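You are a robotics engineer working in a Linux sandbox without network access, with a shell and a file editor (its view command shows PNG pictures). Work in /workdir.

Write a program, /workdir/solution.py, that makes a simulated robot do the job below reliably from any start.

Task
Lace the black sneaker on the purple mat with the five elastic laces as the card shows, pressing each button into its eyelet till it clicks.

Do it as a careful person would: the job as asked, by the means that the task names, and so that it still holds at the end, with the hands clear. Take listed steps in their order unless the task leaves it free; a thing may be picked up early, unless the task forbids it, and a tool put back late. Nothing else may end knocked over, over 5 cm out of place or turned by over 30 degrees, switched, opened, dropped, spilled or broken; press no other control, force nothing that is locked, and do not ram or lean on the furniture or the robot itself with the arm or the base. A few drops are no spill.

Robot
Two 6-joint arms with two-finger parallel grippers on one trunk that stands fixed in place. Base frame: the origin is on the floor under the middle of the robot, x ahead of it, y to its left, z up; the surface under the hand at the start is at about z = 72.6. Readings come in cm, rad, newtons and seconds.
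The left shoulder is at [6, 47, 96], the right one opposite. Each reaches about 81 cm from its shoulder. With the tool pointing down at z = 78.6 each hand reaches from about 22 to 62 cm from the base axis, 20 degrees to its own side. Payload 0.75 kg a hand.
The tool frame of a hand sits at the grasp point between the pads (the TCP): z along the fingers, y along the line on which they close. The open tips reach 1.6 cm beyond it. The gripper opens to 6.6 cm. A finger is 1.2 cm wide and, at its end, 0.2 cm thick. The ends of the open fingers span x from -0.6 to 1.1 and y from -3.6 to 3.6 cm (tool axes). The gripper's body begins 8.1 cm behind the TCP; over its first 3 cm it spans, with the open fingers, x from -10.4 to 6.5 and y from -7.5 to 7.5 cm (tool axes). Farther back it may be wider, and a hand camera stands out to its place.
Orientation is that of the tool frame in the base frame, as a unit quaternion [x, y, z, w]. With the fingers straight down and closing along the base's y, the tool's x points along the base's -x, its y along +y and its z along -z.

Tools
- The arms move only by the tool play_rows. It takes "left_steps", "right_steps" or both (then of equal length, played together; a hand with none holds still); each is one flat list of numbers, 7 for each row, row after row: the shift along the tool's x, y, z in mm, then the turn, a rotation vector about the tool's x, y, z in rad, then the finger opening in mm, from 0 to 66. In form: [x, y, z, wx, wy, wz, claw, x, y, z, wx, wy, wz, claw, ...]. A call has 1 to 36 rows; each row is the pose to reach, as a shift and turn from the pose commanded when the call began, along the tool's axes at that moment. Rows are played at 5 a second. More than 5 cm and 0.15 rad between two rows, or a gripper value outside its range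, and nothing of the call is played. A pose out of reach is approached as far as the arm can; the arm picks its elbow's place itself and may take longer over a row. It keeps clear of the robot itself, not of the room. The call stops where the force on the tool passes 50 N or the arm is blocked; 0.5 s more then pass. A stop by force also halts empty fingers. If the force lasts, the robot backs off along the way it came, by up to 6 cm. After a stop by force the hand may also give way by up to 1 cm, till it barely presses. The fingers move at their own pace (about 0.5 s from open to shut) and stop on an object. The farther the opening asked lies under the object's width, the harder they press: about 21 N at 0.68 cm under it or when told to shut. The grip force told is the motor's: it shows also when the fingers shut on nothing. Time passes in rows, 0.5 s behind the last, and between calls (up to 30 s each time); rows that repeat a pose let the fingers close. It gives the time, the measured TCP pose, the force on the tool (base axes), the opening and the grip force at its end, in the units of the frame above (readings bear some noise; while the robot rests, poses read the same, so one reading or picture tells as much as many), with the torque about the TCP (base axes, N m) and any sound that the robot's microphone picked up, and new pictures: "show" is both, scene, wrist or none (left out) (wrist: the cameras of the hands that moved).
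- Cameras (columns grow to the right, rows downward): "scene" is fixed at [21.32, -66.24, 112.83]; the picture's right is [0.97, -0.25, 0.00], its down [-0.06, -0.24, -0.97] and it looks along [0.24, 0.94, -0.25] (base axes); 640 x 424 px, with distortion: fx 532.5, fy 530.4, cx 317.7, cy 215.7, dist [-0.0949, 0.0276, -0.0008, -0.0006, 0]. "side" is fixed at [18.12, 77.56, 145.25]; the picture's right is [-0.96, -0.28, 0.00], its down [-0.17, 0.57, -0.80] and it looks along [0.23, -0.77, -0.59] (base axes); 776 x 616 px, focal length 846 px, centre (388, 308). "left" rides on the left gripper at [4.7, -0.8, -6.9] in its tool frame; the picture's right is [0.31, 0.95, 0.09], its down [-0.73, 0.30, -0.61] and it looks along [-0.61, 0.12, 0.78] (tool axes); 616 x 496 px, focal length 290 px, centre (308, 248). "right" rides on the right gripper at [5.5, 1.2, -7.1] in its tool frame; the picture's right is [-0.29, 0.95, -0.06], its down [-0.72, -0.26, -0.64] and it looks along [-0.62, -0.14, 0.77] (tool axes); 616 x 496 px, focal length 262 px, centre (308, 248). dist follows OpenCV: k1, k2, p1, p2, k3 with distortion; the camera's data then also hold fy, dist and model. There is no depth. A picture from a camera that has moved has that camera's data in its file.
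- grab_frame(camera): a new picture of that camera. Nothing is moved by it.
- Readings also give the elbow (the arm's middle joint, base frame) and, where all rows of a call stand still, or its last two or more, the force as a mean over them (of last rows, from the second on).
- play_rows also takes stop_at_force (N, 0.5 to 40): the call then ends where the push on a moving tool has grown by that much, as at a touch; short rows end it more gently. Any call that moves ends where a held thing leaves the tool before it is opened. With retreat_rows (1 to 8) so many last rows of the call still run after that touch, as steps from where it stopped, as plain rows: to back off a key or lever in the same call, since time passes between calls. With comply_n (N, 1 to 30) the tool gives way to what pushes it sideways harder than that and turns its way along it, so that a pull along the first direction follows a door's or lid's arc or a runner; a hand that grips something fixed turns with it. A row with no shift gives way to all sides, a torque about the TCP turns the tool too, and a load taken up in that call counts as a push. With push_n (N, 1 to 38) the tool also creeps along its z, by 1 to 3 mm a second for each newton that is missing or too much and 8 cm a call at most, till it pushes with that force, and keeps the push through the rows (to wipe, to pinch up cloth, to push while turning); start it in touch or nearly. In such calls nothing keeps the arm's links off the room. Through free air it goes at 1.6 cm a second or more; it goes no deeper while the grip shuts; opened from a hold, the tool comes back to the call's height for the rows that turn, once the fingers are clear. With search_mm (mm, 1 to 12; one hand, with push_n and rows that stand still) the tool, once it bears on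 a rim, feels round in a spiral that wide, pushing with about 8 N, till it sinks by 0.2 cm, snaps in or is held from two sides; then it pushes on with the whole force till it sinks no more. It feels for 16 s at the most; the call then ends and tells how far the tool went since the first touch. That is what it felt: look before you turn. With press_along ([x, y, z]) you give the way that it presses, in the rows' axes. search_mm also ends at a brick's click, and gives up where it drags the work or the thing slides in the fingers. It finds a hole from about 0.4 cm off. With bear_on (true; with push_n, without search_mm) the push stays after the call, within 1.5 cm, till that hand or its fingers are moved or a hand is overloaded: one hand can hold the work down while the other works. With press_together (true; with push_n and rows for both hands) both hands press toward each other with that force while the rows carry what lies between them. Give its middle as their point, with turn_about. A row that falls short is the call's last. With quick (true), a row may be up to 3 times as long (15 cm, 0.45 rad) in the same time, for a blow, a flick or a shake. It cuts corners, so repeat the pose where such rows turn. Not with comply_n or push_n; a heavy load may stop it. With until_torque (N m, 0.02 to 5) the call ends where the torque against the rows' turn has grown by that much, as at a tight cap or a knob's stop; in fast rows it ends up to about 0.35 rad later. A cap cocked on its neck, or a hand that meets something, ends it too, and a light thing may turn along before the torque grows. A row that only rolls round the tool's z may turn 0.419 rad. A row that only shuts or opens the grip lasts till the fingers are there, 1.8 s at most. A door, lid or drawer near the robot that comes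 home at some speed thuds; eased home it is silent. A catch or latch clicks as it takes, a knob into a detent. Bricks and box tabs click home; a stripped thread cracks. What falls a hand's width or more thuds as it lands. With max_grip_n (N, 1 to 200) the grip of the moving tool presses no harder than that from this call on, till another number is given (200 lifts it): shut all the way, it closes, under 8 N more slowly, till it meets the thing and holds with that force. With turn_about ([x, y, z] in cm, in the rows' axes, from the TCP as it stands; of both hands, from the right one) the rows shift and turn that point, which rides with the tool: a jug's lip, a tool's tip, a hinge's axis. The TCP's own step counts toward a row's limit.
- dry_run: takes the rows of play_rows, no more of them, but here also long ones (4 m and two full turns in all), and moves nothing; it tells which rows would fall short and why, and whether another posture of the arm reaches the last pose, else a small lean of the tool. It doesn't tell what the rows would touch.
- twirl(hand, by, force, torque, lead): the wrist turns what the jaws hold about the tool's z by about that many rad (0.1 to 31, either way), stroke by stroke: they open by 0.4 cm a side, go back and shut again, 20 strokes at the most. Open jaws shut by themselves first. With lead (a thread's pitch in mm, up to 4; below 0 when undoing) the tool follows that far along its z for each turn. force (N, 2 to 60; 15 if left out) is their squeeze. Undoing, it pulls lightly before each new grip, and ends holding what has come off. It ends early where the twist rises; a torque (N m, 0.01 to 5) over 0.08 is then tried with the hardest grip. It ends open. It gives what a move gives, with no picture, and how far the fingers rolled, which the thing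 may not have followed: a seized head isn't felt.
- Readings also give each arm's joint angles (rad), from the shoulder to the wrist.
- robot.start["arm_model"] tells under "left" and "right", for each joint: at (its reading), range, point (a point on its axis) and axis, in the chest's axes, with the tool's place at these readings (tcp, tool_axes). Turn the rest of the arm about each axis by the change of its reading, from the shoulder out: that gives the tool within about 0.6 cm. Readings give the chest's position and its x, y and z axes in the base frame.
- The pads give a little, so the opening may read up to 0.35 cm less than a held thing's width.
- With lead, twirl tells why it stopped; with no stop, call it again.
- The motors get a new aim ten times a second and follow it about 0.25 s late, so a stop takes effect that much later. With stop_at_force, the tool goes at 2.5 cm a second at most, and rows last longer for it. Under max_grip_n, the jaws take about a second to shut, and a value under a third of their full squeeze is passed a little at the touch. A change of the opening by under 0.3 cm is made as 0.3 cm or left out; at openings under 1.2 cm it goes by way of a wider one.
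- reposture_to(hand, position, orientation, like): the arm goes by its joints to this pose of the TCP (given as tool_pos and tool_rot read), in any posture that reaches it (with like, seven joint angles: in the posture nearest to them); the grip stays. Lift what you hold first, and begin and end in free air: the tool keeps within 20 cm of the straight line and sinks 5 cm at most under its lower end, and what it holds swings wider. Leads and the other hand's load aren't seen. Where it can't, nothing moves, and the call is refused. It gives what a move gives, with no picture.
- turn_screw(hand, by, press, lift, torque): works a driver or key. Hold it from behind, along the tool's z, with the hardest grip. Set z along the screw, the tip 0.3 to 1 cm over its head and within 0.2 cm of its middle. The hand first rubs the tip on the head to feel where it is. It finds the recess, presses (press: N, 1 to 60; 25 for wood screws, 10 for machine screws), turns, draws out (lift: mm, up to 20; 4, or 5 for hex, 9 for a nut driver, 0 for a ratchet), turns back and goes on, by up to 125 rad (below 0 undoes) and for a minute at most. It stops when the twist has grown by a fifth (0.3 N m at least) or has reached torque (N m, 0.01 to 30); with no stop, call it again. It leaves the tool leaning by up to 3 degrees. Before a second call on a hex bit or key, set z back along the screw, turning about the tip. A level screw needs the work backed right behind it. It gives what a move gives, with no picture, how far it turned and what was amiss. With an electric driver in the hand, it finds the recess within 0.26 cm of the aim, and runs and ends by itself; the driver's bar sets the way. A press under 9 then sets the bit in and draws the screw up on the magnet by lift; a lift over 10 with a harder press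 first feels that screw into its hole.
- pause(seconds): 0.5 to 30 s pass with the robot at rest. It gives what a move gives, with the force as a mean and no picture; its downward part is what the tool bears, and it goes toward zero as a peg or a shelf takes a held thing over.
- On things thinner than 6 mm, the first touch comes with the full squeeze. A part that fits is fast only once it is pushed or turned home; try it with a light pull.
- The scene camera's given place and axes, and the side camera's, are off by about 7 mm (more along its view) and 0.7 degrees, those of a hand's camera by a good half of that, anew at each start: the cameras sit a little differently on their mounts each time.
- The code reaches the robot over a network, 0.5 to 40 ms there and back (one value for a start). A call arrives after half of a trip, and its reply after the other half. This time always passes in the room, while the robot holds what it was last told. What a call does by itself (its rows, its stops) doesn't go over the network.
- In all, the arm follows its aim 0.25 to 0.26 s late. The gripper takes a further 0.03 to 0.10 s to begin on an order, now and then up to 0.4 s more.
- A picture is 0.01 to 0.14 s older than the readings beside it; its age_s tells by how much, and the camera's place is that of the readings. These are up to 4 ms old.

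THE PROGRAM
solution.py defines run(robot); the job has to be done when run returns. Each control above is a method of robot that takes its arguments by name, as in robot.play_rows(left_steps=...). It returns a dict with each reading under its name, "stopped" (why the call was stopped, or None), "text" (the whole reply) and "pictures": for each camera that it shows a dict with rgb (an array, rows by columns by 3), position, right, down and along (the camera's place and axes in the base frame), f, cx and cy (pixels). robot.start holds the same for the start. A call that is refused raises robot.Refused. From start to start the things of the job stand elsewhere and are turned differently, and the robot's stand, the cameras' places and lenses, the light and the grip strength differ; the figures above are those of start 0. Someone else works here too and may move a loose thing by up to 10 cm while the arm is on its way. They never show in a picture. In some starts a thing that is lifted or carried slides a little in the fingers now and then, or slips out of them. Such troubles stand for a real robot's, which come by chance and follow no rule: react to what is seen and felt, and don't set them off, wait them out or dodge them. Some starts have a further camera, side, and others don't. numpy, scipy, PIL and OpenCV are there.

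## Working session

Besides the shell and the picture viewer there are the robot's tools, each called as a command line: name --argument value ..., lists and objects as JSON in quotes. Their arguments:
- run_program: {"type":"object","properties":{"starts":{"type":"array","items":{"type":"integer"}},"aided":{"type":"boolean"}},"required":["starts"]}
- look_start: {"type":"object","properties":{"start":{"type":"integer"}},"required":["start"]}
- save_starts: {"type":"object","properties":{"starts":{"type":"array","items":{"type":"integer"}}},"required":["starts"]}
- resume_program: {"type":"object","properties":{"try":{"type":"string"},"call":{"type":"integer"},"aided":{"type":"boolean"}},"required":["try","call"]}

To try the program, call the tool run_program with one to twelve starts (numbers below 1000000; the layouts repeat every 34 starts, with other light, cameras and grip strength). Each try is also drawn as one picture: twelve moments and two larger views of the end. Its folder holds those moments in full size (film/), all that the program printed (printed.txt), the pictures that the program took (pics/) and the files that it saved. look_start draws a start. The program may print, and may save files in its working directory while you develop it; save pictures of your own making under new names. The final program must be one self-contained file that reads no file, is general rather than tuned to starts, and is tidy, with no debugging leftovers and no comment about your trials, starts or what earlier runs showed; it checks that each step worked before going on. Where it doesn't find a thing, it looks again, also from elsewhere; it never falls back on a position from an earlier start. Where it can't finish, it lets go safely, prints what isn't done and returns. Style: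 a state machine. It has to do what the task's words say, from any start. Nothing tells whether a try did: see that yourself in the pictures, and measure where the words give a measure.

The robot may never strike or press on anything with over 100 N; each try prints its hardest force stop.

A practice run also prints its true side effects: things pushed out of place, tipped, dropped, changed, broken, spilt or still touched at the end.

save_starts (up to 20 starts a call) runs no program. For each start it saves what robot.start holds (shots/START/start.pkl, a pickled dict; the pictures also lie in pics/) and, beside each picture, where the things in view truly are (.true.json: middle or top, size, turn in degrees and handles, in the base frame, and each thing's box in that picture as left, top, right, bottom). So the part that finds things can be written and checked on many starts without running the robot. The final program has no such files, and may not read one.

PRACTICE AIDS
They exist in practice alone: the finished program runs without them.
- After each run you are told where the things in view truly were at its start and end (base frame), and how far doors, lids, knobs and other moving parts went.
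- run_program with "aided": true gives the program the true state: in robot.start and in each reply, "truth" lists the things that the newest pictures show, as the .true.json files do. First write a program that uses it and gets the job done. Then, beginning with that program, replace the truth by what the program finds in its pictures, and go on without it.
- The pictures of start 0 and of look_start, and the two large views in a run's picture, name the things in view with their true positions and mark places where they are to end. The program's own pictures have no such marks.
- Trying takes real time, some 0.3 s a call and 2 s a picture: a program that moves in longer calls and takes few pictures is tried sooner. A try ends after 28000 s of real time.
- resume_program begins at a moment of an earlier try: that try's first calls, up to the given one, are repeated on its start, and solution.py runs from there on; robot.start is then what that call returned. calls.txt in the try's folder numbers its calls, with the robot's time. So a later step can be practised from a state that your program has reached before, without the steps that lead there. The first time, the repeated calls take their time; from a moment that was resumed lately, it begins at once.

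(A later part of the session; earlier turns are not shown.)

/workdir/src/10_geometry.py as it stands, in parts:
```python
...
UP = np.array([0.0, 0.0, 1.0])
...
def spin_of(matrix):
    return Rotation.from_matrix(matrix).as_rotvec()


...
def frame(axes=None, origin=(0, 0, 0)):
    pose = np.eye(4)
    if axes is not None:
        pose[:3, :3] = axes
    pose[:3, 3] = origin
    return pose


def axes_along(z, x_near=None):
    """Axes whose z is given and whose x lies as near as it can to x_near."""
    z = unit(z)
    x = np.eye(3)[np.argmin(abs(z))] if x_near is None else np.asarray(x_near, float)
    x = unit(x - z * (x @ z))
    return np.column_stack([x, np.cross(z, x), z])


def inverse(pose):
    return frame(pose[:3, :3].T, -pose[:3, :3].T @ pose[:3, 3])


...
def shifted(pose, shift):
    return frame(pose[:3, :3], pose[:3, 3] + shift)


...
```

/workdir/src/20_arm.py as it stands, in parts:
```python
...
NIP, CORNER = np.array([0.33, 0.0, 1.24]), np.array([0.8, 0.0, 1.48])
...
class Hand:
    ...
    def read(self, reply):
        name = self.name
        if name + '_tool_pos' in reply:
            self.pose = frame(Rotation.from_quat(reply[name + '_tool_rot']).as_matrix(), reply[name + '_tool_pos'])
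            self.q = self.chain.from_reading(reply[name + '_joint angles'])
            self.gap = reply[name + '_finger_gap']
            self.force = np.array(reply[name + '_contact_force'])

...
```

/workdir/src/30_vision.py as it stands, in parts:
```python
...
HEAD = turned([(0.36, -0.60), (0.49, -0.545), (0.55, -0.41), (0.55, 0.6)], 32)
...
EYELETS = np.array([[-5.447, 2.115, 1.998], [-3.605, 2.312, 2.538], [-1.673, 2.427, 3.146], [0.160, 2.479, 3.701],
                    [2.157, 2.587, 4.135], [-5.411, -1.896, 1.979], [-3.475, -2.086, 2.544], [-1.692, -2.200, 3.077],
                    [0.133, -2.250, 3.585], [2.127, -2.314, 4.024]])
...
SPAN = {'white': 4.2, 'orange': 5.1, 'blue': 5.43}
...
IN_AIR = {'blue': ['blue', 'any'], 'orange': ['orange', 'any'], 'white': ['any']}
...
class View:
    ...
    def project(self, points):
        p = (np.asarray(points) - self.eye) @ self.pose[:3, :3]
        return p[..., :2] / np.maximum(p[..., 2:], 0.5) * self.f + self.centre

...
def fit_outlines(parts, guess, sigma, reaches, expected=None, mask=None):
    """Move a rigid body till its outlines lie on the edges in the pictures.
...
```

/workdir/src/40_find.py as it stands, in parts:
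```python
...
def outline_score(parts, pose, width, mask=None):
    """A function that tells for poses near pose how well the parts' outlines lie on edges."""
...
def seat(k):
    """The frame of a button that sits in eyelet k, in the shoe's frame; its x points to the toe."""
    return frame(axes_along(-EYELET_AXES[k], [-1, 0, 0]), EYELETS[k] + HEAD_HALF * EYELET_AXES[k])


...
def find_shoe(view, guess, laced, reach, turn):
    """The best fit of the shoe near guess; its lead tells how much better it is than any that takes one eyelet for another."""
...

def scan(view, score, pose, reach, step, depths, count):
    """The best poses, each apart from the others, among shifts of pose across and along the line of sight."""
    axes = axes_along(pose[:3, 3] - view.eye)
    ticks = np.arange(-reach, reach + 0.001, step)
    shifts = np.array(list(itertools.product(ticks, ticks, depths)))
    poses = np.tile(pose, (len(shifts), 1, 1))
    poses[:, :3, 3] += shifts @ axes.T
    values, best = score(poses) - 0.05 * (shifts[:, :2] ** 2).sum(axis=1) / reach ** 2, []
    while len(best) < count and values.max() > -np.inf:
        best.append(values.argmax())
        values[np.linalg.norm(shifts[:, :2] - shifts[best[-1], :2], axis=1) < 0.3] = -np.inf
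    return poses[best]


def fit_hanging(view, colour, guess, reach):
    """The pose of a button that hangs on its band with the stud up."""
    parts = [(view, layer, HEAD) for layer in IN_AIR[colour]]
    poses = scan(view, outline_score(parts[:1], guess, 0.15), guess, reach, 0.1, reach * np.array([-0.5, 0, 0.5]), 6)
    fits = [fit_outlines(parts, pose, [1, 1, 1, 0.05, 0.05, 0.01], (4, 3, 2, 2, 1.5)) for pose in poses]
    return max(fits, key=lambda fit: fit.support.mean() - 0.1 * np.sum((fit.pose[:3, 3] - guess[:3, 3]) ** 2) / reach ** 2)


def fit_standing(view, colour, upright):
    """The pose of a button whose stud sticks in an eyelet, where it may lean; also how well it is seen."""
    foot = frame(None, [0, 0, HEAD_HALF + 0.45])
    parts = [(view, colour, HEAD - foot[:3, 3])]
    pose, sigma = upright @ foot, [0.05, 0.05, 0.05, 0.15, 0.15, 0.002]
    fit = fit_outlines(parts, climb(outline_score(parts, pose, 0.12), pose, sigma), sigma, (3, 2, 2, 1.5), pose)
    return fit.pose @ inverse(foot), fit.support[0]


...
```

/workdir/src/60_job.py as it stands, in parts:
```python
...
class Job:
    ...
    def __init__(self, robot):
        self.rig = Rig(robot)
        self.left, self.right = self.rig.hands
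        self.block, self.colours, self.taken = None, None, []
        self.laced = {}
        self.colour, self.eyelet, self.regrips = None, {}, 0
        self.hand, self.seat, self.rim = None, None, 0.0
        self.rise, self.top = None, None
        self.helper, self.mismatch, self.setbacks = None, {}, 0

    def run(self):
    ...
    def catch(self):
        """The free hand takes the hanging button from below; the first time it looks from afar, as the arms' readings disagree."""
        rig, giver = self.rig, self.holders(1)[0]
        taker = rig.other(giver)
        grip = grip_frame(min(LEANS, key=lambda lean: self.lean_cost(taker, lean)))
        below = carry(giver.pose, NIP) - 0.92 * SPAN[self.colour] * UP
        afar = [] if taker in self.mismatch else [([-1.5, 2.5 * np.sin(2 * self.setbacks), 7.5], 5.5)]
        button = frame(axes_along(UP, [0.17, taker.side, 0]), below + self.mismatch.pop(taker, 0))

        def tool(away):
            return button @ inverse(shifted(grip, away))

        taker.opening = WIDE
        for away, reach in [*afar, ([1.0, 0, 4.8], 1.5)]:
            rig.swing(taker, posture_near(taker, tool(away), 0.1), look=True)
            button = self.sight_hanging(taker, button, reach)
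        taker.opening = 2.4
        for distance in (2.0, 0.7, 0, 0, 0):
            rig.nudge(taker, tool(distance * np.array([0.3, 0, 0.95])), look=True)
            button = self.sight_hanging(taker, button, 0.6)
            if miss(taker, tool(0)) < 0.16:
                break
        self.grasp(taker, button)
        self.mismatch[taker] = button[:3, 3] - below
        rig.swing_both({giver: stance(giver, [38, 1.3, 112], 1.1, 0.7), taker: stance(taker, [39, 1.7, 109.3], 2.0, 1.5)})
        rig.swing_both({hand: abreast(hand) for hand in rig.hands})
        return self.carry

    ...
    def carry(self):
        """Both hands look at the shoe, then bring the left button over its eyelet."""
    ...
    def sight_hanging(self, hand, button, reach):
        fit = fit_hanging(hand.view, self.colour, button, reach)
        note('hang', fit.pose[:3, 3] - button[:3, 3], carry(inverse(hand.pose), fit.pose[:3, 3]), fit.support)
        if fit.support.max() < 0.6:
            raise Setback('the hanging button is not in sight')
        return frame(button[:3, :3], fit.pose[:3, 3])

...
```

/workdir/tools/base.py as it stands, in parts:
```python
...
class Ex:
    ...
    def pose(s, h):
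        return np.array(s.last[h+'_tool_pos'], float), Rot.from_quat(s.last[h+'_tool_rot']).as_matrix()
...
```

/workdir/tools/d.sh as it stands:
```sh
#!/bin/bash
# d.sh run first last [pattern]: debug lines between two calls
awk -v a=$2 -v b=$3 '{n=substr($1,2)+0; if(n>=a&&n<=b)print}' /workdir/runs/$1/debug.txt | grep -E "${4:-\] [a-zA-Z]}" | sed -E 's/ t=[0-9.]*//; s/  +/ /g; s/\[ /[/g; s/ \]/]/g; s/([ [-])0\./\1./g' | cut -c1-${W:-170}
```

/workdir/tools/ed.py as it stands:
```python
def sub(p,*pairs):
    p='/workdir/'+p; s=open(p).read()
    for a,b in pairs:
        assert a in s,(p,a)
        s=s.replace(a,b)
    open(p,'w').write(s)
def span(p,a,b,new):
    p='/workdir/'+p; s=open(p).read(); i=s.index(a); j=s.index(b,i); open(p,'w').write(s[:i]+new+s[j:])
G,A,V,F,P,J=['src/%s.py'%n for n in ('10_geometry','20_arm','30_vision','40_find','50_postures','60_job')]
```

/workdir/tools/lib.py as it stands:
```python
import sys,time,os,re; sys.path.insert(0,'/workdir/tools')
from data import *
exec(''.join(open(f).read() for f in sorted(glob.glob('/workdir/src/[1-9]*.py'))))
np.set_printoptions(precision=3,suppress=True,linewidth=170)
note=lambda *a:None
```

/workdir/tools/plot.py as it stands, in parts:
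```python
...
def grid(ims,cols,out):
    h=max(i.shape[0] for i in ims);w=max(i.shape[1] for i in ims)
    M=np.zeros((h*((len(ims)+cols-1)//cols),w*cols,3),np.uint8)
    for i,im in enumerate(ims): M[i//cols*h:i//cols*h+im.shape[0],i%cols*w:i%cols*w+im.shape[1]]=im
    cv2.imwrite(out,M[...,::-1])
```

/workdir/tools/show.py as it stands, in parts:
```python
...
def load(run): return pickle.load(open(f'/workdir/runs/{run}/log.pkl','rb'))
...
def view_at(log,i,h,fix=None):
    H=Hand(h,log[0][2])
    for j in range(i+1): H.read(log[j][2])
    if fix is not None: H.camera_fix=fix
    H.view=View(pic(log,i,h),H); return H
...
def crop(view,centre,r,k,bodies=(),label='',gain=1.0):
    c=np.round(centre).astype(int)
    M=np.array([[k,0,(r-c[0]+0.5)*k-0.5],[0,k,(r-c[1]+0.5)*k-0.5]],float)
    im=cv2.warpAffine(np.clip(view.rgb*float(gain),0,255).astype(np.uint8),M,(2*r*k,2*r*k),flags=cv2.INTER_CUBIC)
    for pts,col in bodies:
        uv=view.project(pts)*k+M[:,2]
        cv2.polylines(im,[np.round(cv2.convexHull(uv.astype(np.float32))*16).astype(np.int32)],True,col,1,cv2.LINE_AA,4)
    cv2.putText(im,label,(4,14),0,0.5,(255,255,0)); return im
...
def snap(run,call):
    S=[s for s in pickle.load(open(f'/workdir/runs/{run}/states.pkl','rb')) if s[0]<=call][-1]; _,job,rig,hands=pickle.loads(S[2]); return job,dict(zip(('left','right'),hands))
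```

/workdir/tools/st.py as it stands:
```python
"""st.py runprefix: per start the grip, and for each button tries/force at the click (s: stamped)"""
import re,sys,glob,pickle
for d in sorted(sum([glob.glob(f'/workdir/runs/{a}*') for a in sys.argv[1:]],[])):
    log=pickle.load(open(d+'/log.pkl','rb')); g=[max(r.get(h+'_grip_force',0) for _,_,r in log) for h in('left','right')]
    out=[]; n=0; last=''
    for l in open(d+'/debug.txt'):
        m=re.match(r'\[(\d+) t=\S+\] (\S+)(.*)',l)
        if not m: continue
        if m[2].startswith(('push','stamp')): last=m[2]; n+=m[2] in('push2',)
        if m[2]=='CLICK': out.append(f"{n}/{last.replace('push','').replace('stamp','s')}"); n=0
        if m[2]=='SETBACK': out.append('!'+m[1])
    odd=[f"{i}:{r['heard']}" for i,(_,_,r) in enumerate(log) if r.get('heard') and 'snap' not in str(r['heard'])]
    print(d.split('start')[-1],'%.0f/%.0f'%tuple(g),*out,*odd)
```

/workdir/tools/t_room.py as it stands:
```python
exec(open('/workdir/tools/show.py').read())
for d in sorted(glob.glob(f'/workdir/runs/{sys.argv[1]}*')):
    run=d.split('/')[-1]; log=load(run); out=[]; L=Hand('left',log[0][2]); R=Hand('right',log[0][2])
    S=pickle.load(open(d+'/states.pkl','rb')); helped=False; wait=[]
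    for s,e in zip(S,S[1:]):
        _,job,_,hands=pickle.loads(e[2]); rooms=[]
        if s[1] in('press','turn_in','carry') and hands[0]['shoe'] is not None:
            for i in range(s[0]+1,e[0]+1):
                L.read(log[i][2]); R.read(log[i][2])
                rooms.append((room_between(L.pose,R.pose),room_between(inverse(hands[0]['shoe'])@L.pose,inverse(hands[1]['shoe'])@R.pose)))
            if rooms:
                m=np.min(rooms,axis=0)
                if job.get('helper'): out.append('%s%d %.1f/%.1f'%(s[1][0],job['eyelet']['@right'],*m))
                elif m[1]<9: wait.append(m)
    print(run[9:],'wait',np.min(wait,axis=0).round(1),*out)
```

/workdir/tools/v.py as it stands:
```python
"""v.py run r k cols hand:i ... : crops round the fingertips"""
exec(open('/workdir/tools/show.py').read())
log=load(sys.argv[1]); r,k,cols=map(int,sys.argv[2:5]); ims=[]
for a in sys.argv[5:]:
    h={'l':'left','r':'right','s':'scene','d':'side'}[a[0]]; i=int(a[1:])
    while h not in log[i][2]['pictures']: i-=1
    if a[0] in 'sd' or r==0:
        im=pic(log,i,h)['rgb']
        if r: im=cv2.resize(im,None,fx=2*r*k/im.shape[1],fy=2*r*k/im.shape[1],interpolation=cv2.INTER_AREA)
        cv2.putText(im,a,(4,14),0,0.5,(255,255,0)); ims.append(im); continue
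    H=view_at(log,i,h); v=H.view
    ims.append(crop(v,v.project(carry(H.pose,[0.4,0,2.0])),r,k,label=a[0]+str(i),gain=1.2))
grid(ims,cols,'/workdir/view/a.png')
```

```bash
cd /workdir && python3 tools/st.py 032; python3 tools/t_room.py 032; grep -n SETBACK runs/032_start137/debug.txt; ls shots | tr '\n' ' '; ls view | head -50 | tr '\n' ' '; ls shots/0 shots/0/pics; python3 -c "
import json;d=json.load(open('/workdir/shots/0/pics/000_side.true.json'));print([ (t.get('name'),t.get('box')) for t in (d if isinstance(d,list) else d.get('things',d))])"
```

```text
115 34/34 1/22 1/30 1/18 1/22 1/18 1/18 2/14 1/22 1/18 1/18
116 34/34 1/38 1/18 1/18 1/s24 1/18 2/22 1/14 1/14 2/42 1/22
117 34/34 1/18 1/22 1/14 1/22 1/18 1/22 1/22 1/22 1/22 1/14
130 34/34 1/10 2/14 1/14 1/14 1/10 1/10 1/14 2/14 1/14 1/10
136 34/34 1/14 1/14 1/14 1/18 1/14 1/10 1/6 2/14 1/14 1/10
137 28/28 1/22 1/22 1/18 1/18 1/26 1/18 1/18 1/22 !220 !229 2/26 2/18
139 34/34 1/14 2/14 1/14 1/18 1/10 1/18 1/10 1/14 3/6 1/10
141 34/34 2/30 1/14 3/22 2/30 1/30 1/18 2/30 2/14 1/22 1/18
142 34/34 1/22 1/22 1/14 2/18 1/14 1/18 1/22 1/22 1/26 1/14
144 34/34 1/18 1/22 1/18 1/18 1/14 1/14 1/10 1/22 1/14 1/14
146 34/34 1/14 1/22 1/18 1/18 1/26 1/18 1/18 1/22 1/18 1/18
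148 33/33 1/22 1/26 2/18 1/22 1/18 1/22 2/18 1/22 2/18 2/14
115 wait [1.4 1.5] t8 4.5/4.3 p8 4.6/4.1 t9 4.5/4.6 p9 3.8/3.8
116 wait [0.6 1.9] t8 4.0/4.4 p8 3.8/4.0 t9 3.6/4.4 p9 2.4/3.3
117 wait [-0.6  0.8] t8 4.1/4.4 p8 5.1/3.9 t9 4.2/4.9 p9 3.8/3.8
130 wait [1.5 2.2] t8 4.2/4.7 p8 3.8/3.9 t9 3.9/4.6 p9 2.7/3.8
136 wait [2.2 1.7] t8 4.2/3.3 p8 4.4/3.8 t9 4.8/3.7 p9 4.2/3.6
137 wait [0.3 1.2] t8 3.9/5.1 p8 3.8/3.9 t9 3.0/4.5 p9 1.8/2.5
139 wait [2.2 2.1] t8 4.4/3.5 p8 4.6/3.8 t9 5.0/3.6 p9 4.2/3.1
141 wait [0.5 0.9] t8 3.6/4.1 p8 3.5/3.9 t9 3.5/4.4 p9 2.3/2.5
142 wait [1.8 1.8] t8 4.1/3.7 p8 4.3/4.0 t9 4.3/4.3 p9 4.0/3.7
144 wait [0.8 1.8] t8 4.8/5.3 p8 3.8/4.0 t9 4.6/5.2 p9 2.9/2.9
146 wait [1.9 1.6] t8 4.1/2.2 p8 5.7/4.0 t9 4.7/2.9 p9 4.7/3.4
148 wait [0.7 1.9] t8 4.1/4.2 p8 4.1/4.0 t9 4.1/4.9 p9 3.2/3.5
398:[220 t=473.5] SETBACK the hanging button is not in sight
406:[229 t=496.4] SETBACK the hanging button is not in sight
0 1 10 11 12 13 14 15 16 17 18 19 2 20 21 22 23 24 25 26 27 28 29 3 30 31 32 33 4 5 6 7 8 9 a.png b.png c.png camx.pkl m.png ov_left_0.png ov_left_1.png ov_left_2.png ov_right_0.png ov_right_1.png ov_right_2.png ov_scene_0.png ov_scene_1.png ov_scene_2.png shots/0:
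pics
start.pkl

shots/0/pics:
000_left.json
000_left.png
000_left.true.json
000_right.json
000_right.png
000_right.true.json
000_scene.json
000_scene.png
000_scene.true.json
000_side.json
000_side.png
000_side.true.json
[('white elastic lace', [240, 468, 251, 489]), ('white lace button', [234, 486, 246, 501]), ('white lace button', [244, 458, 255, 472]), ('orange elastic lace', [303, 470, 314, 497]), ('orange lace button', [298, 495, 309, 510]), ('orange lace button', [307, 460, 318, 474]), ('orange elastic lace', [208, 462, 222, 490]), ('orange lace button', [201, 487, 213, 501]), ('orange lace button', [215, 452, 226, 466]), ('blue elastic lace', [176, 459, 192, 488]), ('blue lace button', [169, 485, 181, 500]), ('blue lace button', [185, 449, 196, 462]), ('blue elastic lace', [270, 466, 283, 495]), ('blue lace button', [265, 494, 276, 508]), ('blue lace button', None), ('lasted sneaker', [245, 319, 471, 426])]
```

View /workdir/runs/032_start137/film.png

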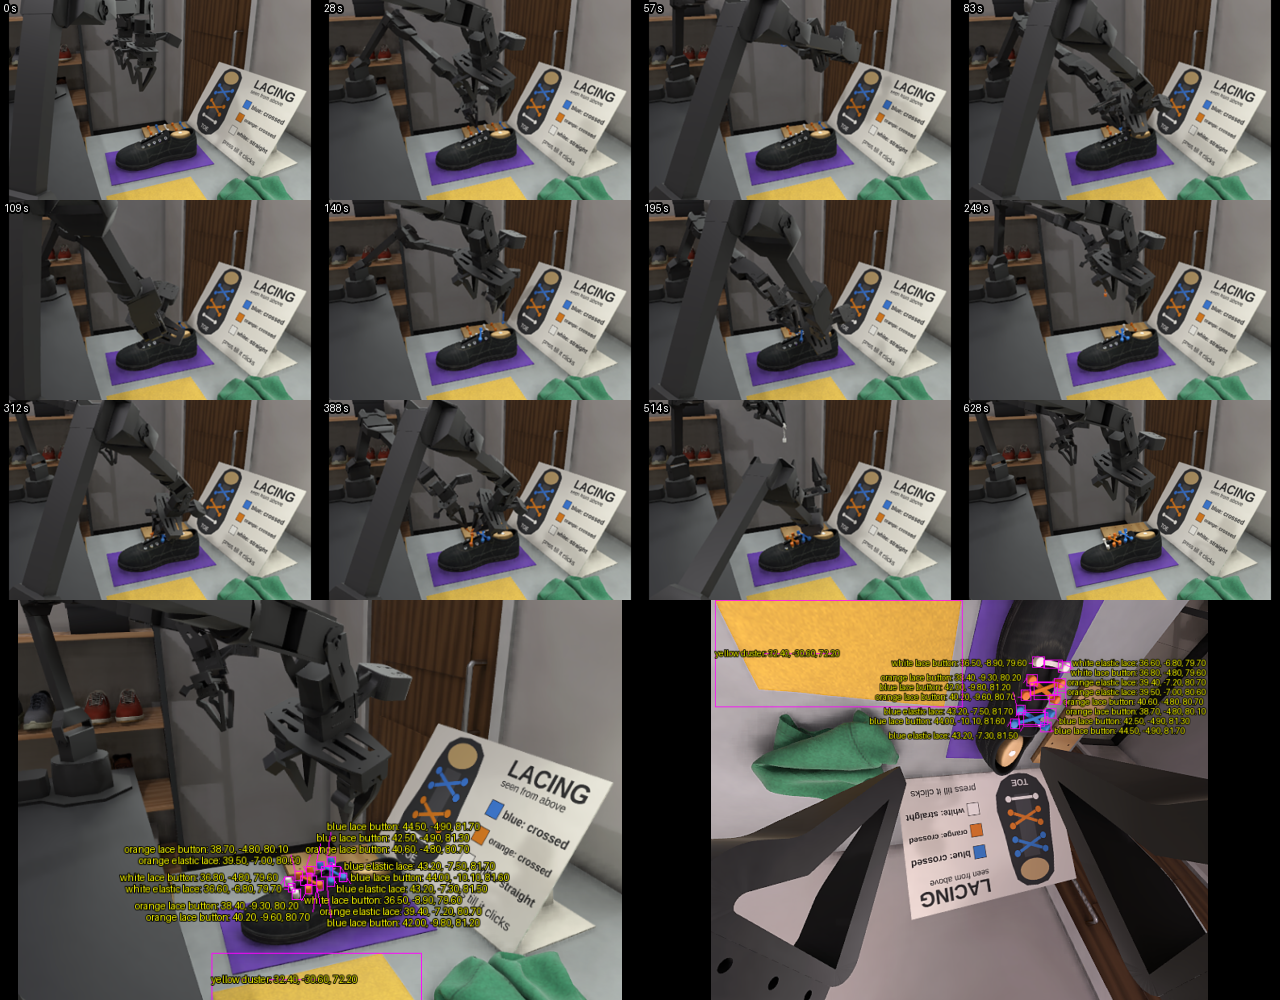

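```bash
cd /workdir && tools/d.sh 032_start137 214 245 'hang|STATE|SETB|grasp'; python3 tools/v.py 032_start137 80 2 5 r217 r218 r219 r220 r226 r227 r228 r229 r237 r238; cat tools/t_hang.py | head -30
```

```text
[214] STATE offer
[216] STATE catch
[217] hang [.03 -.2 -.39] [1.28 -.13 5.53] [1.]
[218] hang [.06 -.04 .16] [.62 .26 2.93] [.95]
[219] hang [.01 -. .05] [.65 -.09 2.12] [.87]
[220] hang [.09 -.19 -.15] [.67 . 1.15] [.59]
[220] SETBACK the hanging button is not in sight
[220] STATE recover
[224] STATE offer
[225] STATE catch
[226] hang [-2.27 3.07 2.66] [-1.69 -.17 13.38] [.65]
[227] hang [.16 .32 1.15] [1.36 .21 7.12] [.62]
[228] hang [-.11 .44 .42] [.47 .2 3.38] [.73]
[229] hang [.62 -.31 -.31] [.96 .33 1.97] [.47]
[229] SETBACK the hanging button is not in sight
[229] STATE recover
[233] STATE offer
[234] STATE catch
[235] hang [-1.58 1.58 -2.83] [-3.54 -2.93 7.26] [.81]
[236] hang [-.17 .32 .29] [1.19 -.06 6.26] [1.]
[237] hang [.08 -.03 .23] [.8 .22 2.98] [.93]
[238] hang [.01 .07 .14] [.75 .06 2.32] [.93]
[239] hang [.02 .05 .16] [.23 .1 1.16] [.88]
[240] hang [-.02 .04 .02] [.38 -.09 1.19] [.88]
[241] grasped right .96 [.38 -. 1.19] [. 21.39 .]
[243] STATE carry
"""replay the hanging fits of the logs"""
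exec(open('/workdir/tools/show.py').read())
import re,os
def episodes(run):
    f=f'/tmp/hang_{run}.pkl'
    if os.path.exists(f): return pickle.load(open(f,'rb'))
    log=load(run); fix={h:camfix(log,h,(0,1)) for h in ('left','right')}; out=[]; ep=None
    for l in open(f'/workdir/runs/{run}/debug.txt'):
        m=re.match(r'\[(\d+) t=\S+\] (.*)',l)
        if not m: continue
        i=int(m[1]); t=m[2]
        if t.startswith('STATE'): ep=[]; out.append(ep)
        elif t.startswith('hang'):
            h=[k for k in log[i][2]['pictures']][0]; H=view_at(log,i,h,fix[h])
            B=[x for x in log[i][2]['truth'] if 'button' in x['name']]; b=min(B,key=lambda x:np.linalg.norm(x['centre']-carry(H.pose,NIP)))
            ep.append((i,H.view,np.array(b['centre'])-0.35*UP,b['name'].split()[0],b['tilt']))
    out=[e for e in out if e]; pickle.dump(out,open(f,'wb')); return out
RUNS=['016_start2','016_start9']+['017_start%d'%n for n in (35,36,38,41,45,63)]
def test(fn,runs=RUNS,verbose=False):
    for run in runs:
        S={};
        for ep in episodes(run):
            E=[];sup=[]
            for j,(i,v,T,c,tilt) in enumerate(ep):
                v.layers={}
                if j==0: P=frame(axes_along(UP,[0.17,-1,0]),T+[0.5,-0.6,0.7])
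                f=fn(v,c,P,2.8 if j==0 else 0.6); P=frame(P[:3,:3],f.pose[:3,3]); E.append((P[:3,3]-T)@axes_along(P[:3,3]-v.eye,UP)); sup.append(f.support[0])
            if verbose: print(run,ep[0][0],c,[e[4] for e in ep],np.round(sup,2),np.round(np.array(E)[:,2],2))
            S.setdefault(c,[]).extend(zip(sup[1:],E[1:]))
        print(run,*[f"{c} n{len(x)} sup {np.mean([a for a,b in x]):.2f}/{min(a for a,b in x):.2f} z {np.mean([b[2] for a,b in x]):.2f} sd {np.std([b for a,b in x],axis=0).round(2)} |" for c,x in S.items()])
```

View /workdir/view/a.png

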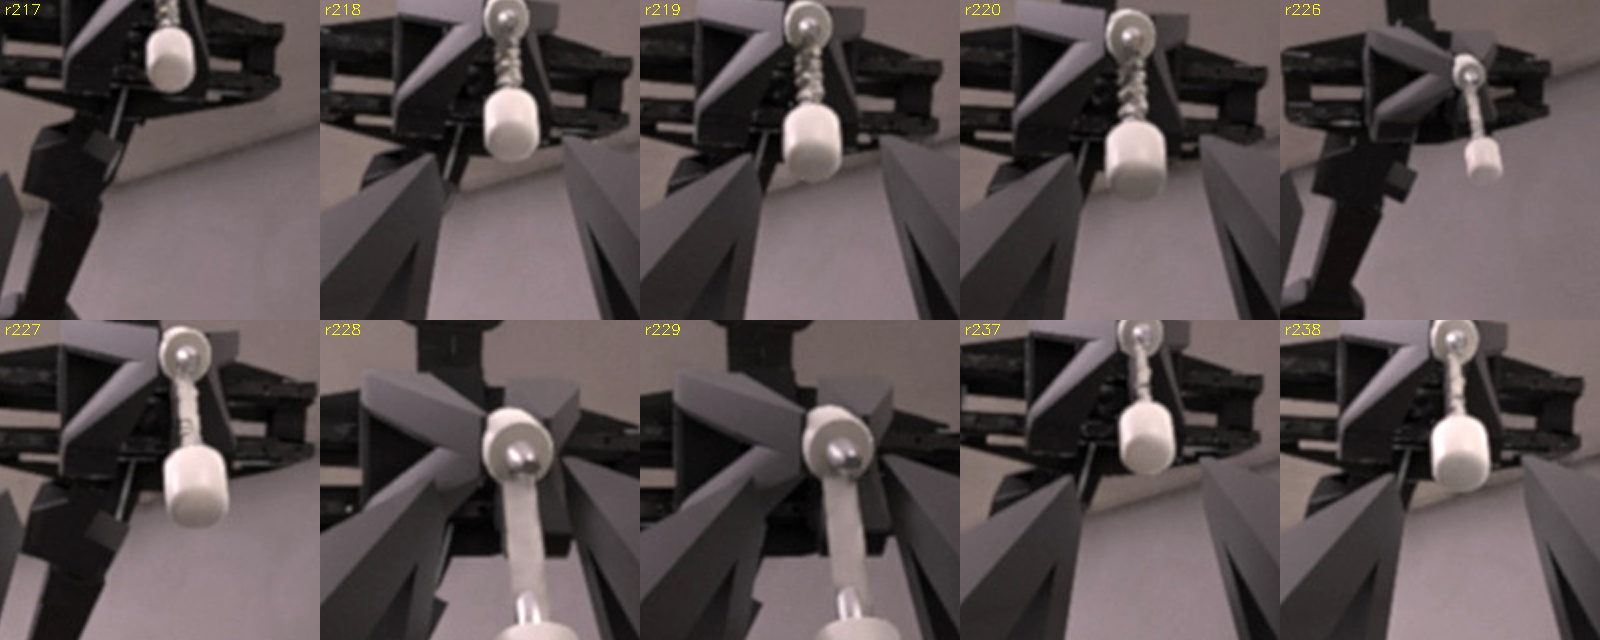

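```bash
cd /workdir && cat > tools/t_far.py <<'EOF'
"""replay the far looks at hanging buttons"""
exec(open('/workdir/tools/show.py').read())
def far_looks(prefixes):
    for d in sorted(sum([glob.glob(f'/workdir/runs/{a}*') for a in prefixes],[])):
        run=d.split('/')[-1]; log=load(run); S=pickle.load(open(d+'/states.pkl','rb'))
        for s,e in zip(S,S[1:]):
            if s[1]!='catch': continue
            _,job,_,hands=pickle.loads(s[2]); g,t=hands if hands[0]['held'] is not None else hands[::-1]
            if 'mismatch' not in job: continue
            later=[pickle.loads(x[2])[1]['mismatch'].get('@'+t['name']) for x in S if x[0]>s[0]]; later=[m for m in later if m is not None]
            if not later or log[s[0]+1][2]['pictures'].get(t['name']) is None: continue
            below=carry(g['pose'],NIP)-0.92*SPAN[job['colour']]*UP
            v=view_at(log,s[0]+1,t['name'],t['camera_fix']).view
            yield run,s[0]+1,job['colour'],'@'+t['name'] not in job['mismatch'],v,frame(axes_along(UP,[0.17,t['side'],0]),below),later[0],g['pose']@g['held']
if __name__=='__main__':
  for run,i,c,far,v,guess,m,held in far_looks(sys.argv[1:]):
    if not far: continue
    parts=[(v,l,HEAD) for l in IN_AIR[c]]; reach=5.5
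    poses = scan(v, outline_score(parts[:1], guess, 0.15), guess, reach, 0.1, reach * np.array([-0.5, 0, 0.5]), 6)
    fits = [fit_outlines(parts, pose, [1, 1, 1, 0.05, 0.05, 0.01], (4, 3, 2, 2, 1.5)) for pose in poses]
    print(run,i,c,m.round(1),*['%s%.2f'%((f.pose[:3,3]-guess[:3,3]).round(1),f.support.mean()) for f in fits[:(6 if c=='white' else 2)]])
EOF
python3 tools/t_far.py 032 031 | sed -E 's/  +/ /g; s/\[ /[/g'
```

```text
031_start100 16 blue [1.2 -0.6 0.3] [1.6 -0.2 0.4]0.79 [1.6 0. 0.6]0.81
031_start100 213 orange [-0.6 -0.2 -1.6] [-0.8 -0.5 -1.3]0.79 [-0.8 -0.8 -1.1]0.83
031_start70 17 blue [-0.5 0.9 -0.8] [-0.8 1. -0.7]0.93 [-0.8 1. -0.7]0.95
031_start72 19 blue [0.1 -1. -0.3] [0.4 -1.2 -0.6]0.83 [0.2 -0.2 0.5]0.53
031_start75 15 blue [-0.9 0.4 0.3] [-0.9 0.7 0.5]0.87 [-0.9 0.9 0.6]0.89
031_start75 29 blue [-0.7 -0.6 -0.9] [-1.2 -0.9 -0.4]0.83 [-1.2 -1. -0.3]0.90
031_start77 16 blue [1.2 -1.6 0.1] [1.3 -1.6 0.5]0.71 [1.2 -1.2 0.9]0.72
031_start79 16 blue [-0.5 0.6 -0.6] [-0.7 0.8 -0.6]0.98 [-0.7 0.9 -0.6]0.98
031_start79 31 blue [-0.1 -0.5 -1.1] [-0.3 -0.7 -0.9]0.91 [-0.3 -0.8 -0.8]0.92
031_start94 15 blue [1.2 -1.1 -0.2] [1.4 -1.5 -0.3]0.88 [1.4 -1.6 -0.3]0.92
031_start95 15 blue [-0.5 0.6 -0.4] [-0.5 0.6 -0.6]0.92 [-0.5 0.7 -0.4]0.89
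031_start96 15 blue [-1.1 0.8 -0.4] [-1.5 1.4 -0.2]0.93 [-1.4 1.3 -0.2]0.93
031_start97 15 blue [0.1 -0.1 -0.9] [0. 0. -0.7]0.70 [-0.2 0.7 -0.2]0.77
031_start98 15 blue [-0.9 1. -0.6] [-1.4 1.1 -0.5]0.91 [-1.4 1.1 -0.4]0.91
031_start99 16 blue [2. -1.8 -1. ] [2.2 -2.3 -1.1]0.89 [2.2 -2.3 -1. ]0.90
032_start115 17 blue [-0.7 0.8 -0.9] [-0.7 1. -1. ]0.86 [-0.8 1.1 -0.9]0.89
032_start116 16 blue [-2. 1.3 -0.8] [-2.7 1.3 -0.8]0.92 [-2.7 1.3 -0.8]0.94
032_start117 16 blue [-2.1 2. -0.8] [-1.9 2.9 -1.1]0.92 [-1.9 2.7 -1.2]0.92
032_start117 30 blue [-0.6 -1.5 -1.4] [-1.1 -1.6 -1.2]0.88 [-1.1 -1.7 -1.1]0.85
032_start130 17 blue [-1.2 1. -0.4] [-1.5 1.6 -0. ]0.93 [-1.4 1.5 -0.1]0.93
032_start136 19 blue [1.4 -1.6 -0.2] [1.5 -2.2 -0.5]0.92 [1.5 -2.2 -0.4]0.92
032_start137 16 blue [-1.9 2.4 -2.1] [-2.3 3.2 -2.1]1.00 [-2.3 3.1 -2.1]1.00
032_start137 226 white [-1.7 2. -2. ] [-2.2 2.9 2.5]0.65 [-2.5 4.7 0.1]0.33 [-1.8 0.7 -0. ]0.56 [-2.1 2.5 1.5]0.42 [-1.5 1. -1.1]0.43 [-2. 3.5 1.1]0.61
032_start137 235 white [-1.7 2. -2. ] [-2.3 3. 2.5]0.81 [-2.6 3.5 -0.6]0.27 [-1.6 1.6 -2.8]0.81 [-1.5 1.4 -3. ]0.85 [-1.5 1.3 -2.5]0.46 [-1.7 1.8 1.1]0.62
032_start139 15 blue [1.6 -1.4 -0.2] [1.8 -1.5 -0.2]0.88 [1.9 -1.5 -0.2]0.90
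032_start141 16 blue [-0.8 0.3 -1.7] [-1. 0.4 -1.7]0.98 [-1. 0.4 -1.6]0.97
032_start142 15 blue [-0.2 0.9 -1.9] [-0.2 1.5 -1.6]0.84 [-0.2 1.5 -1.5]0.87
032_start144 15 blue [-1.4 -0. -0.7] [-1.7 -0. -0.6]0.94 [-1.7 -0. -0.6]0.94
032_start144 29 blue [0. 0.9 0.6] [-0. 1.4 0.3]0.88 [-0. 1.4 0.4]0.83
032_start146 17 blue [1.7 -0.8 -0.1] [2.1 -0.6 -0. ]0.89 [2.1 -0.7 -0.1]0.92
032_start148 17 blue [-1.5 1.2 -1.3] [-1.7 1.3 -1.3]0.94 [-1.8 1.4 -1.3]0.95
```

```bash
cd /workdir && for d in runs/029* runs/031* runs/032*; do echo -n "${d##*start}: "; grep -h "hang \[" $d/debug.txt | grep -E '\[[0-9.]+\]$' | sed -E 's/.*\[([0-9.]+)\]$/\1/' | sort -n | head -2 | tr '\n' ' '; done; echo
cat > /tmp/e.py <<'EOF'
exec(open('/workdir/tools/ed.py').read())
span(F,"def fit_hanging(","def fit_standing(",'''def fit_hanging(view, colour, guess, reach):
    """The pose of a button that hangs on its band with the stud up; of two buttons it is the lower."""
    poses = [pose for layer in sorted({colour, IN_AIR[colour][0]})
             for pose in scan(view, outline_score([(view, layer, HEAD)], guess, 0.15), guess, reach)]
    parts = [(view, layer, HEAD) for layer in IN_AIR[colour]]

    def score(fit):
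        shift = fit.pose[:3, 3] - guess[:3, 3]
        return fit.support.mean() - 0.1 * shift @ shift / reach ** 2 - 0.03 * shift[2]

    return max((fit_outlines(parts, pose, [1, 1, 1, 0.05, 0.05, 0.01], (4, 3, 2, 2, 1.5)) for pose in poses), key=score)


''')
sub(F,("def scan(view, score, pose, reach, step, depths, count):","def scan(view, score, pose, reach, count=6):"),
("""    ticks = np.arange(-reach, reach + 0.001, step)
    shifts = np.array(list(itertools.product(ticks, ticks, depths)))
""","""    ticks = np.arange(-reach, reach + 0.001, 0.1)
    shifts = np.array(list(itertools.product(ticks, ticks, (-reach / 2, 0, reach / 2))))
"""))
sub(J,("""        afar = [] if taker in self.mismatch else [([-1.5, 2.5 * np.sin(2 * self.setbacks), 7.5], 5.5)]
        button = frame(axes_along(UP, [0.17, taker.side, 0]), below + self.mismatch.pop(taker, 0))
""","""        doubt = 5.5 if taker not in self.mismatch else min(1.5 + self.catches, 5.5)
        afar = [([-1.5, 2.5 * np.sin(2 * self.catches), 7.5], doubt)] * (doubt > 1.5)
        button = frame(axes_along(UP, [0.17, taker.side, 0]), below + self.mismatch.get(taker, 0))
        self.catches += 1
"""),
("        self.mismatch[taker] = button[:3, 3] - below\n","        self.mismatch[taker], self.catches = button[:3, 3] - below, 0\n"),
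("        self.helper, self.mismatch, self.setbacks = None, {}, 0\n","        self.mismatch, self.catches = {}, 0\n        self.helper, self.setbacks = None, 0\n"),
("        if fit.support.max() < 0.6:\n","        if fit.support.max() < (0.6 if reach > 1 else 0.5):\n"),
("the first time it looks from afar, as the arms' readings disagree.","in doubt how far the arms' readings disagree, it first looks from afar."))
EOF
python3 /tmp/e.py
cat > /tmp/t.py <<'EOF'
__name__='x'
exec(open('/workdir/tools/t_far.py').read())
for run,i,c,far,v,guess,m,held in far_looks(sys.argv[1:]):
    if far or c=='white':
        f=fit_hanging(v,c,guess if far else shifted(guess,m),5.5); e=f.pose[:3,3]-guess[:3,3]-m
        print('%s%s %.1f/%.2f'%(run[9:],c[0],np.linalg.norm(e),f.support.max()),end='; ')
EOF
python3 /tmp/t.py 031 032
```

```text
103: 107: 0.77 0.86 114: 0.62 0.81 85: 0.83 0.88 86: 0.83 0.88 87: 0.91 0.93 88: 0.8 0.84 89: 0.88 0.93 90: 0.73 0.82 91: 0.92 0.96 92: 0.86 0.9 93: 0.88 0.98 100: 0.95 0.95 70: 0.8 0.92 72: 0.84 0.95 75: 0.86 0.93 77: 0.88 0.89 79: 0.85 0.91 94: 0.85 0.9 95: 0.67 0.84 96: 97: 0.76 0.77 98: 0.69 0.76 99: 0.73 0.76 115: 0.74 0.87 116: 0.79 0.88 117: 0.88 0.9 130: 0.92 0.94 136: 0.83 0.88 137: 0.47 0.59 139: 0.81 0.91 141: 0.89 0.9 142: 0.87 0.89 144: 0.77 0.94 146: 0.88 0.88 148: 0.78 0.98 
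100b 0.8/0.97; 100o 0.8/0.87; 100w 0.5/1.00; 70b 0.4/1.00; 70w 0.2/1.00; 72b 0.5/0.91; 72w 0.5/0.90; 75b 0.5/1.00; 75b 0.8/1.00; 75w 0.4/1.00; 77b 0.4/0.89; 77w 0.5/1.00; 79b 0.3/1.00; 79b 0.5/0.94; 79w 0.5/1.00; 94b 0.5/0.92; 94w 0.8/0.95; 95b 0.2/0.94; 95w 0.3/1.00; 96b 0.6/1.00; 97b 0.5/0.83; 97w 0.8/1.00; 98b 0.5/1.00; 98w 0.6/0.98; 98w 0.4/1.00; 99b 0.5/0.93; 99w 0.6/1.00; 115b 0.4/0.97; 115w 0.3/1.00; 116b 0.7/1.00; 116w 0.5/1.00; 117b 0.8/1.00; 117b 0.6/0.88; 117w 0.3/1.00; 130b 0.8/1.00; 130w 0.5/1.00; 136b 0.7/0.95; 136w 0.5/0.98; 137b 0.8/1.00; 137w 0.6/0.95; 137w 1.5/0.71; 137w 1.3/0.85; 139b 0.3/0.97; 139w 0.6/1.00; 141b 0.2/1.00; 141w 0.2/0.97; 142b 0.9/0.97; 142w 0.7/1.00; 144b 0.3/1.00; 144b 0.5/0.92; 144w 0.3/1.00; 146b 0.4/0.97; 146w 0.4/0.97; 148b 0.3/1.00; 148w 0.3/1.00; 
```

```bash
cd /workdir && grep -h inspect runs/032_start116/debug.txt runs/032_start142/debug.txt; cat > /tmp/t.py <<'EOF'
exec(open('/workdir/tools/show.py').read())
ims=[]
for run in ('032_start116','032_start142'):
    log=load(run); S=pickle.load(open(f'/workdir/runs/{run}/states.pkl','rb')); i0=[s[0] for s in S if s[1]=='inspect'][0]; job,H=snap(run,i0)
    for i in range(i0+1,i0+5):
        v=view_at(log,i,'right',H['right']['camera_fix']).view; f=find_shoe(v,H['right']['shoe'],job['laced'],4,0.2)
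        print(f.support.round(2))
        ims.append(crop(v,v.project(carry(f.pose,EYELETS.mean(axis=0))),80,3,[(carry(f.pose@seat(k),HEAD),(0,255,0)) for k in (8,9)],label=str(i)))
grid(ims,4,'/workdir/view/a.png')
EOF
python3 /tmp/t.py
```

```text
[298 t=593.8] STATE inspect
[299 t=596.9] inspect {0, 1, 2, 3, 4, 5, 6, 7, 9}
[300 t=598.7] inspect {0, 1, 2, 3, 4, 5, 6, 7, 9}
[301 t=600.9] inspect {0, 1, 2, 3, 4, 5, 6, 7, 9}
[302 t=602.8] inspect {0, 1, 2, 3, 4, 5, 6, 7, 9}
[268 t=557.1] STATE inspect
[269 t=559.2] inspect {0, 1, 2, 3, 4, 5, 6, 7, 9}
[270 t=560.9] inspect {0, 1, 2, 3, 4, 5, 6, 7, 9}
[271 t=563.0] inspect {0, 1, 2, 3, 4, 5, 6, 7, 9}
[272 t=565.0] inspect {0, 1, 2, 3, 4, 5, 6, 7, 9}
[0.88 0.9  0.87 0.83 0.78 0.74 0.88 0.87 0.39 0.88]
[0.86 0.89 0.88 0.53 0.   0.93 0.83 0.86 0.31 0.89]
[1.   0.86 0.79 0.86 1.   0.72 0.81 0.82 0.05 0.  ]
[0.   0.88 0.87 0.64 0.88 0.53 0.86 0.86 0.27 0.9 ]
[0.79 0.82 0.78 0.81 0.88 0.86 0.79 0.85 0.42 0.83]
[0.85 0.84 0.86 0.   0.   0.97 0.87 0.73 0.59 0.89]
[0.9  0.78 0.81 0.84 0.88 0.85 0.84 0.77 0.   0.73]
[0.   0.85 0.78 0.68 0.69 0.78 0.85 0.75 0.32 0.79]
```

View /workdir/view/a.png

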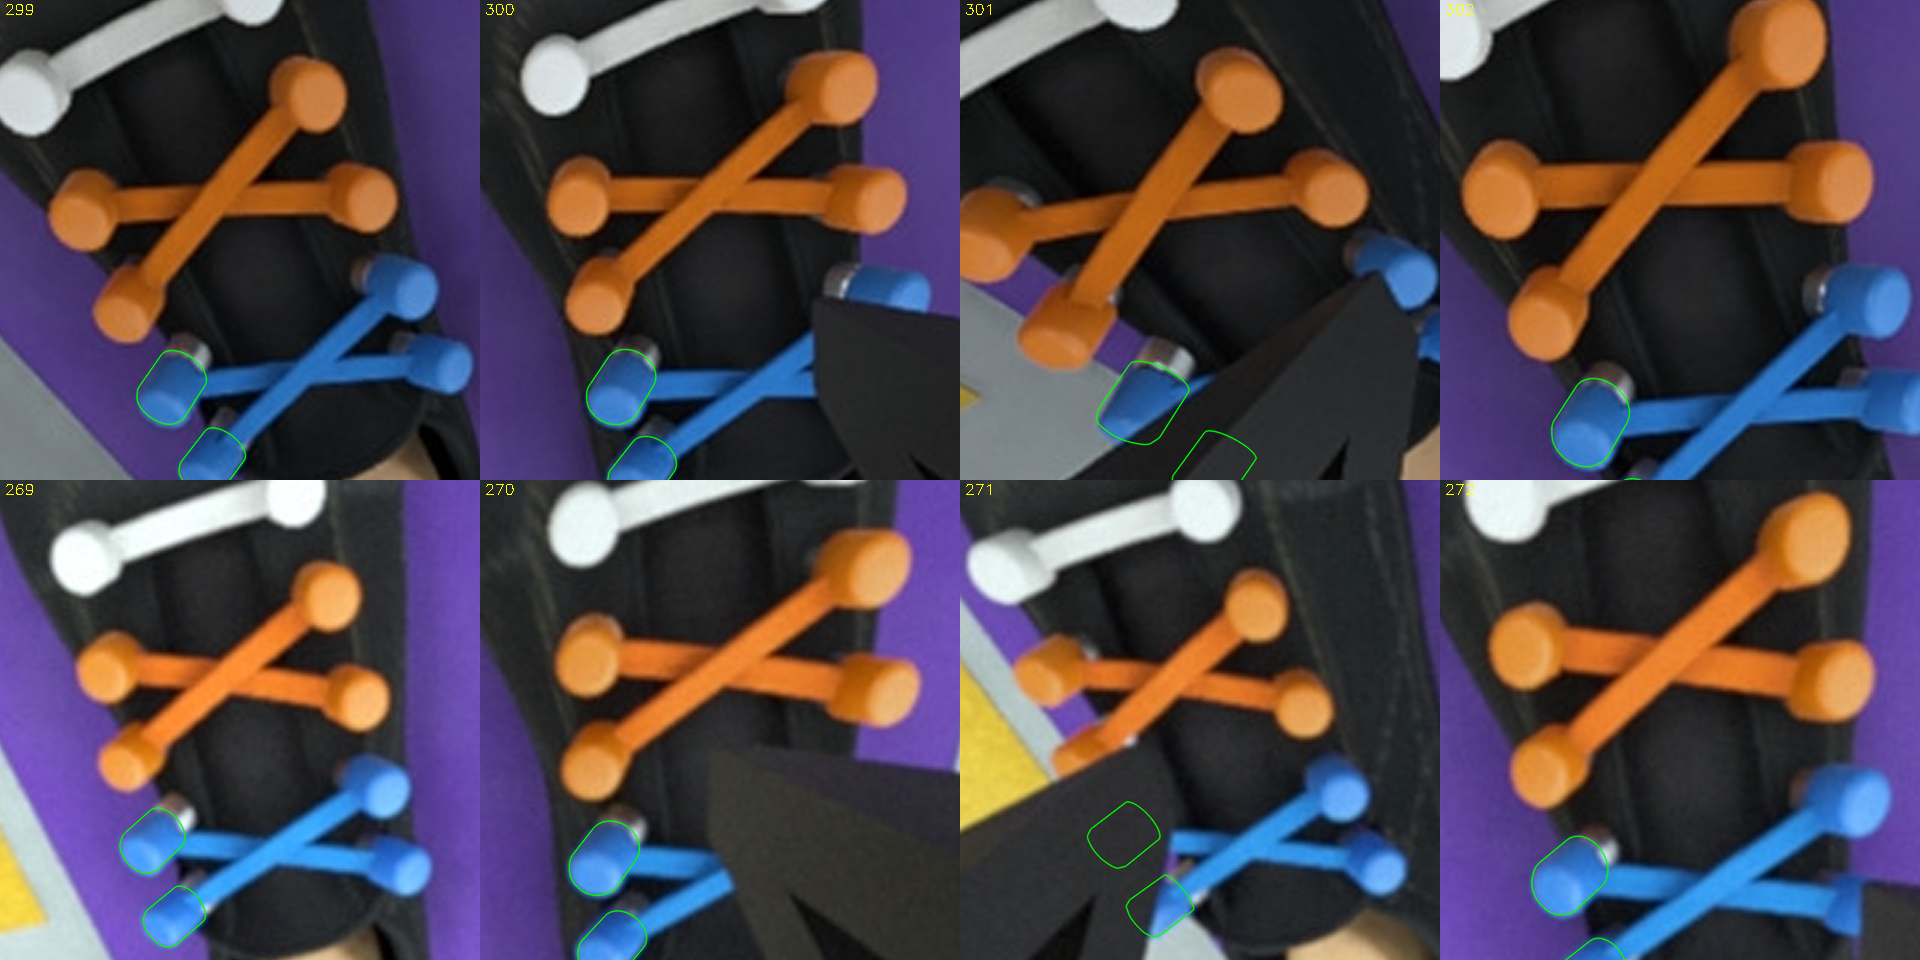

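```bash
cd /workdir && cat > /tmp/t.py <<'EOF'
exec(open('/workdir/tools/show.py').read())
A=np.zeros((10,6,6)); B=np.zeros((10,6)); D=[[] for _ in range(10)]
for d in sorted(glob.glob('/workdir/runs/03[12]*')):
    run=d.split('/')[-1]
    log=load(run); S=pickle.load(open(f'/workdir/runs/{run}/states.pkl','rb'))
    if S[-1][1]!='finish': continue
    i0=S[-2][0]; job,H=snap(run,i0)
    for i in range(i0+1,S[-1][0]+1):
        v=view_at(log,i,'right',H['right']['camera_fix']).view; f=find_shoe(v,H['right']['shoe'],job['laced'],4,0.2)
        for k in range(10):
            g=fit_outlines([(v,job['laced'][k],HEAD)],f.pose@seat(k),[.3,.3,.3,.1,.1,.01],(3,2,2,1.5))
            e=inverse(f.pose@seat(k))@g.pose
            if g.support[0]>0.7 and g.counts[0]>20: A[k]+=g.information; B[k]+=g.information@np.r_[e[:3,3],spin_of(e[:3,:3])]
            p,s=fit_standing(v,job['laced'][k],f.pose@seat(k)); D[k].append((np.linalg.norm((p-f.pose@seat(k))[:3,3]),s))
for k in range(10):
    d=np.array(D[k]); print(k,np.linalg.solve(A[k],B[k]),np.mean(d[:,1]>0.6).round(2),np.percentile(d[d[:,1]>0.6,0],[50,90,100]))
EOF
python3 /tmp/t.py
```

```text
0 [ 0.003 -0.023  0.006 -0.015  0.003  0.   ] 0.9 [0.027 0.046 0.092]
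1 [-0.01   0.006 -0.025  0.027  0.016  0.   ] 0.98 [0.024 0.042 0.08 ]
2 [ 0.009  0.026  0.005  0.041  0.014 -0.   ] 1.0 [0.033 0.047 0.078]
3 [-0.041 -0.004  0.043 -0.006 -0.014  0.   ] 0.93 [0.042 0.066 0.137]
4 [ 0.001  0.001  0.032 -0.016 -0.01   0.   ] 0.85 [0.042 0.079 0.109]
5 [ 0.017  0.001 -0.004 -0.016 -0.021  0.   ] 1.0 [0.026 0.049 0.07 ]
6 [ 0.001  0.003 -0.007 -0.001 -0.004  0.   ] 1.0 [0.018 0.041 0.064]
7 [ 0.021  0.003 -0.    -0.015  0.001 -0.   ] 1.0 [0.031 0.059 0.106]
8 [-0.077  0.012  0.013  0.04  -0.042 -0.   ] 0.95 [0.073 0.134 0.171]
9 [-0.021 -0.016  0.043  0.021 -0.018  0.   ] 0.9 [0.054 0.081 0.178]
```

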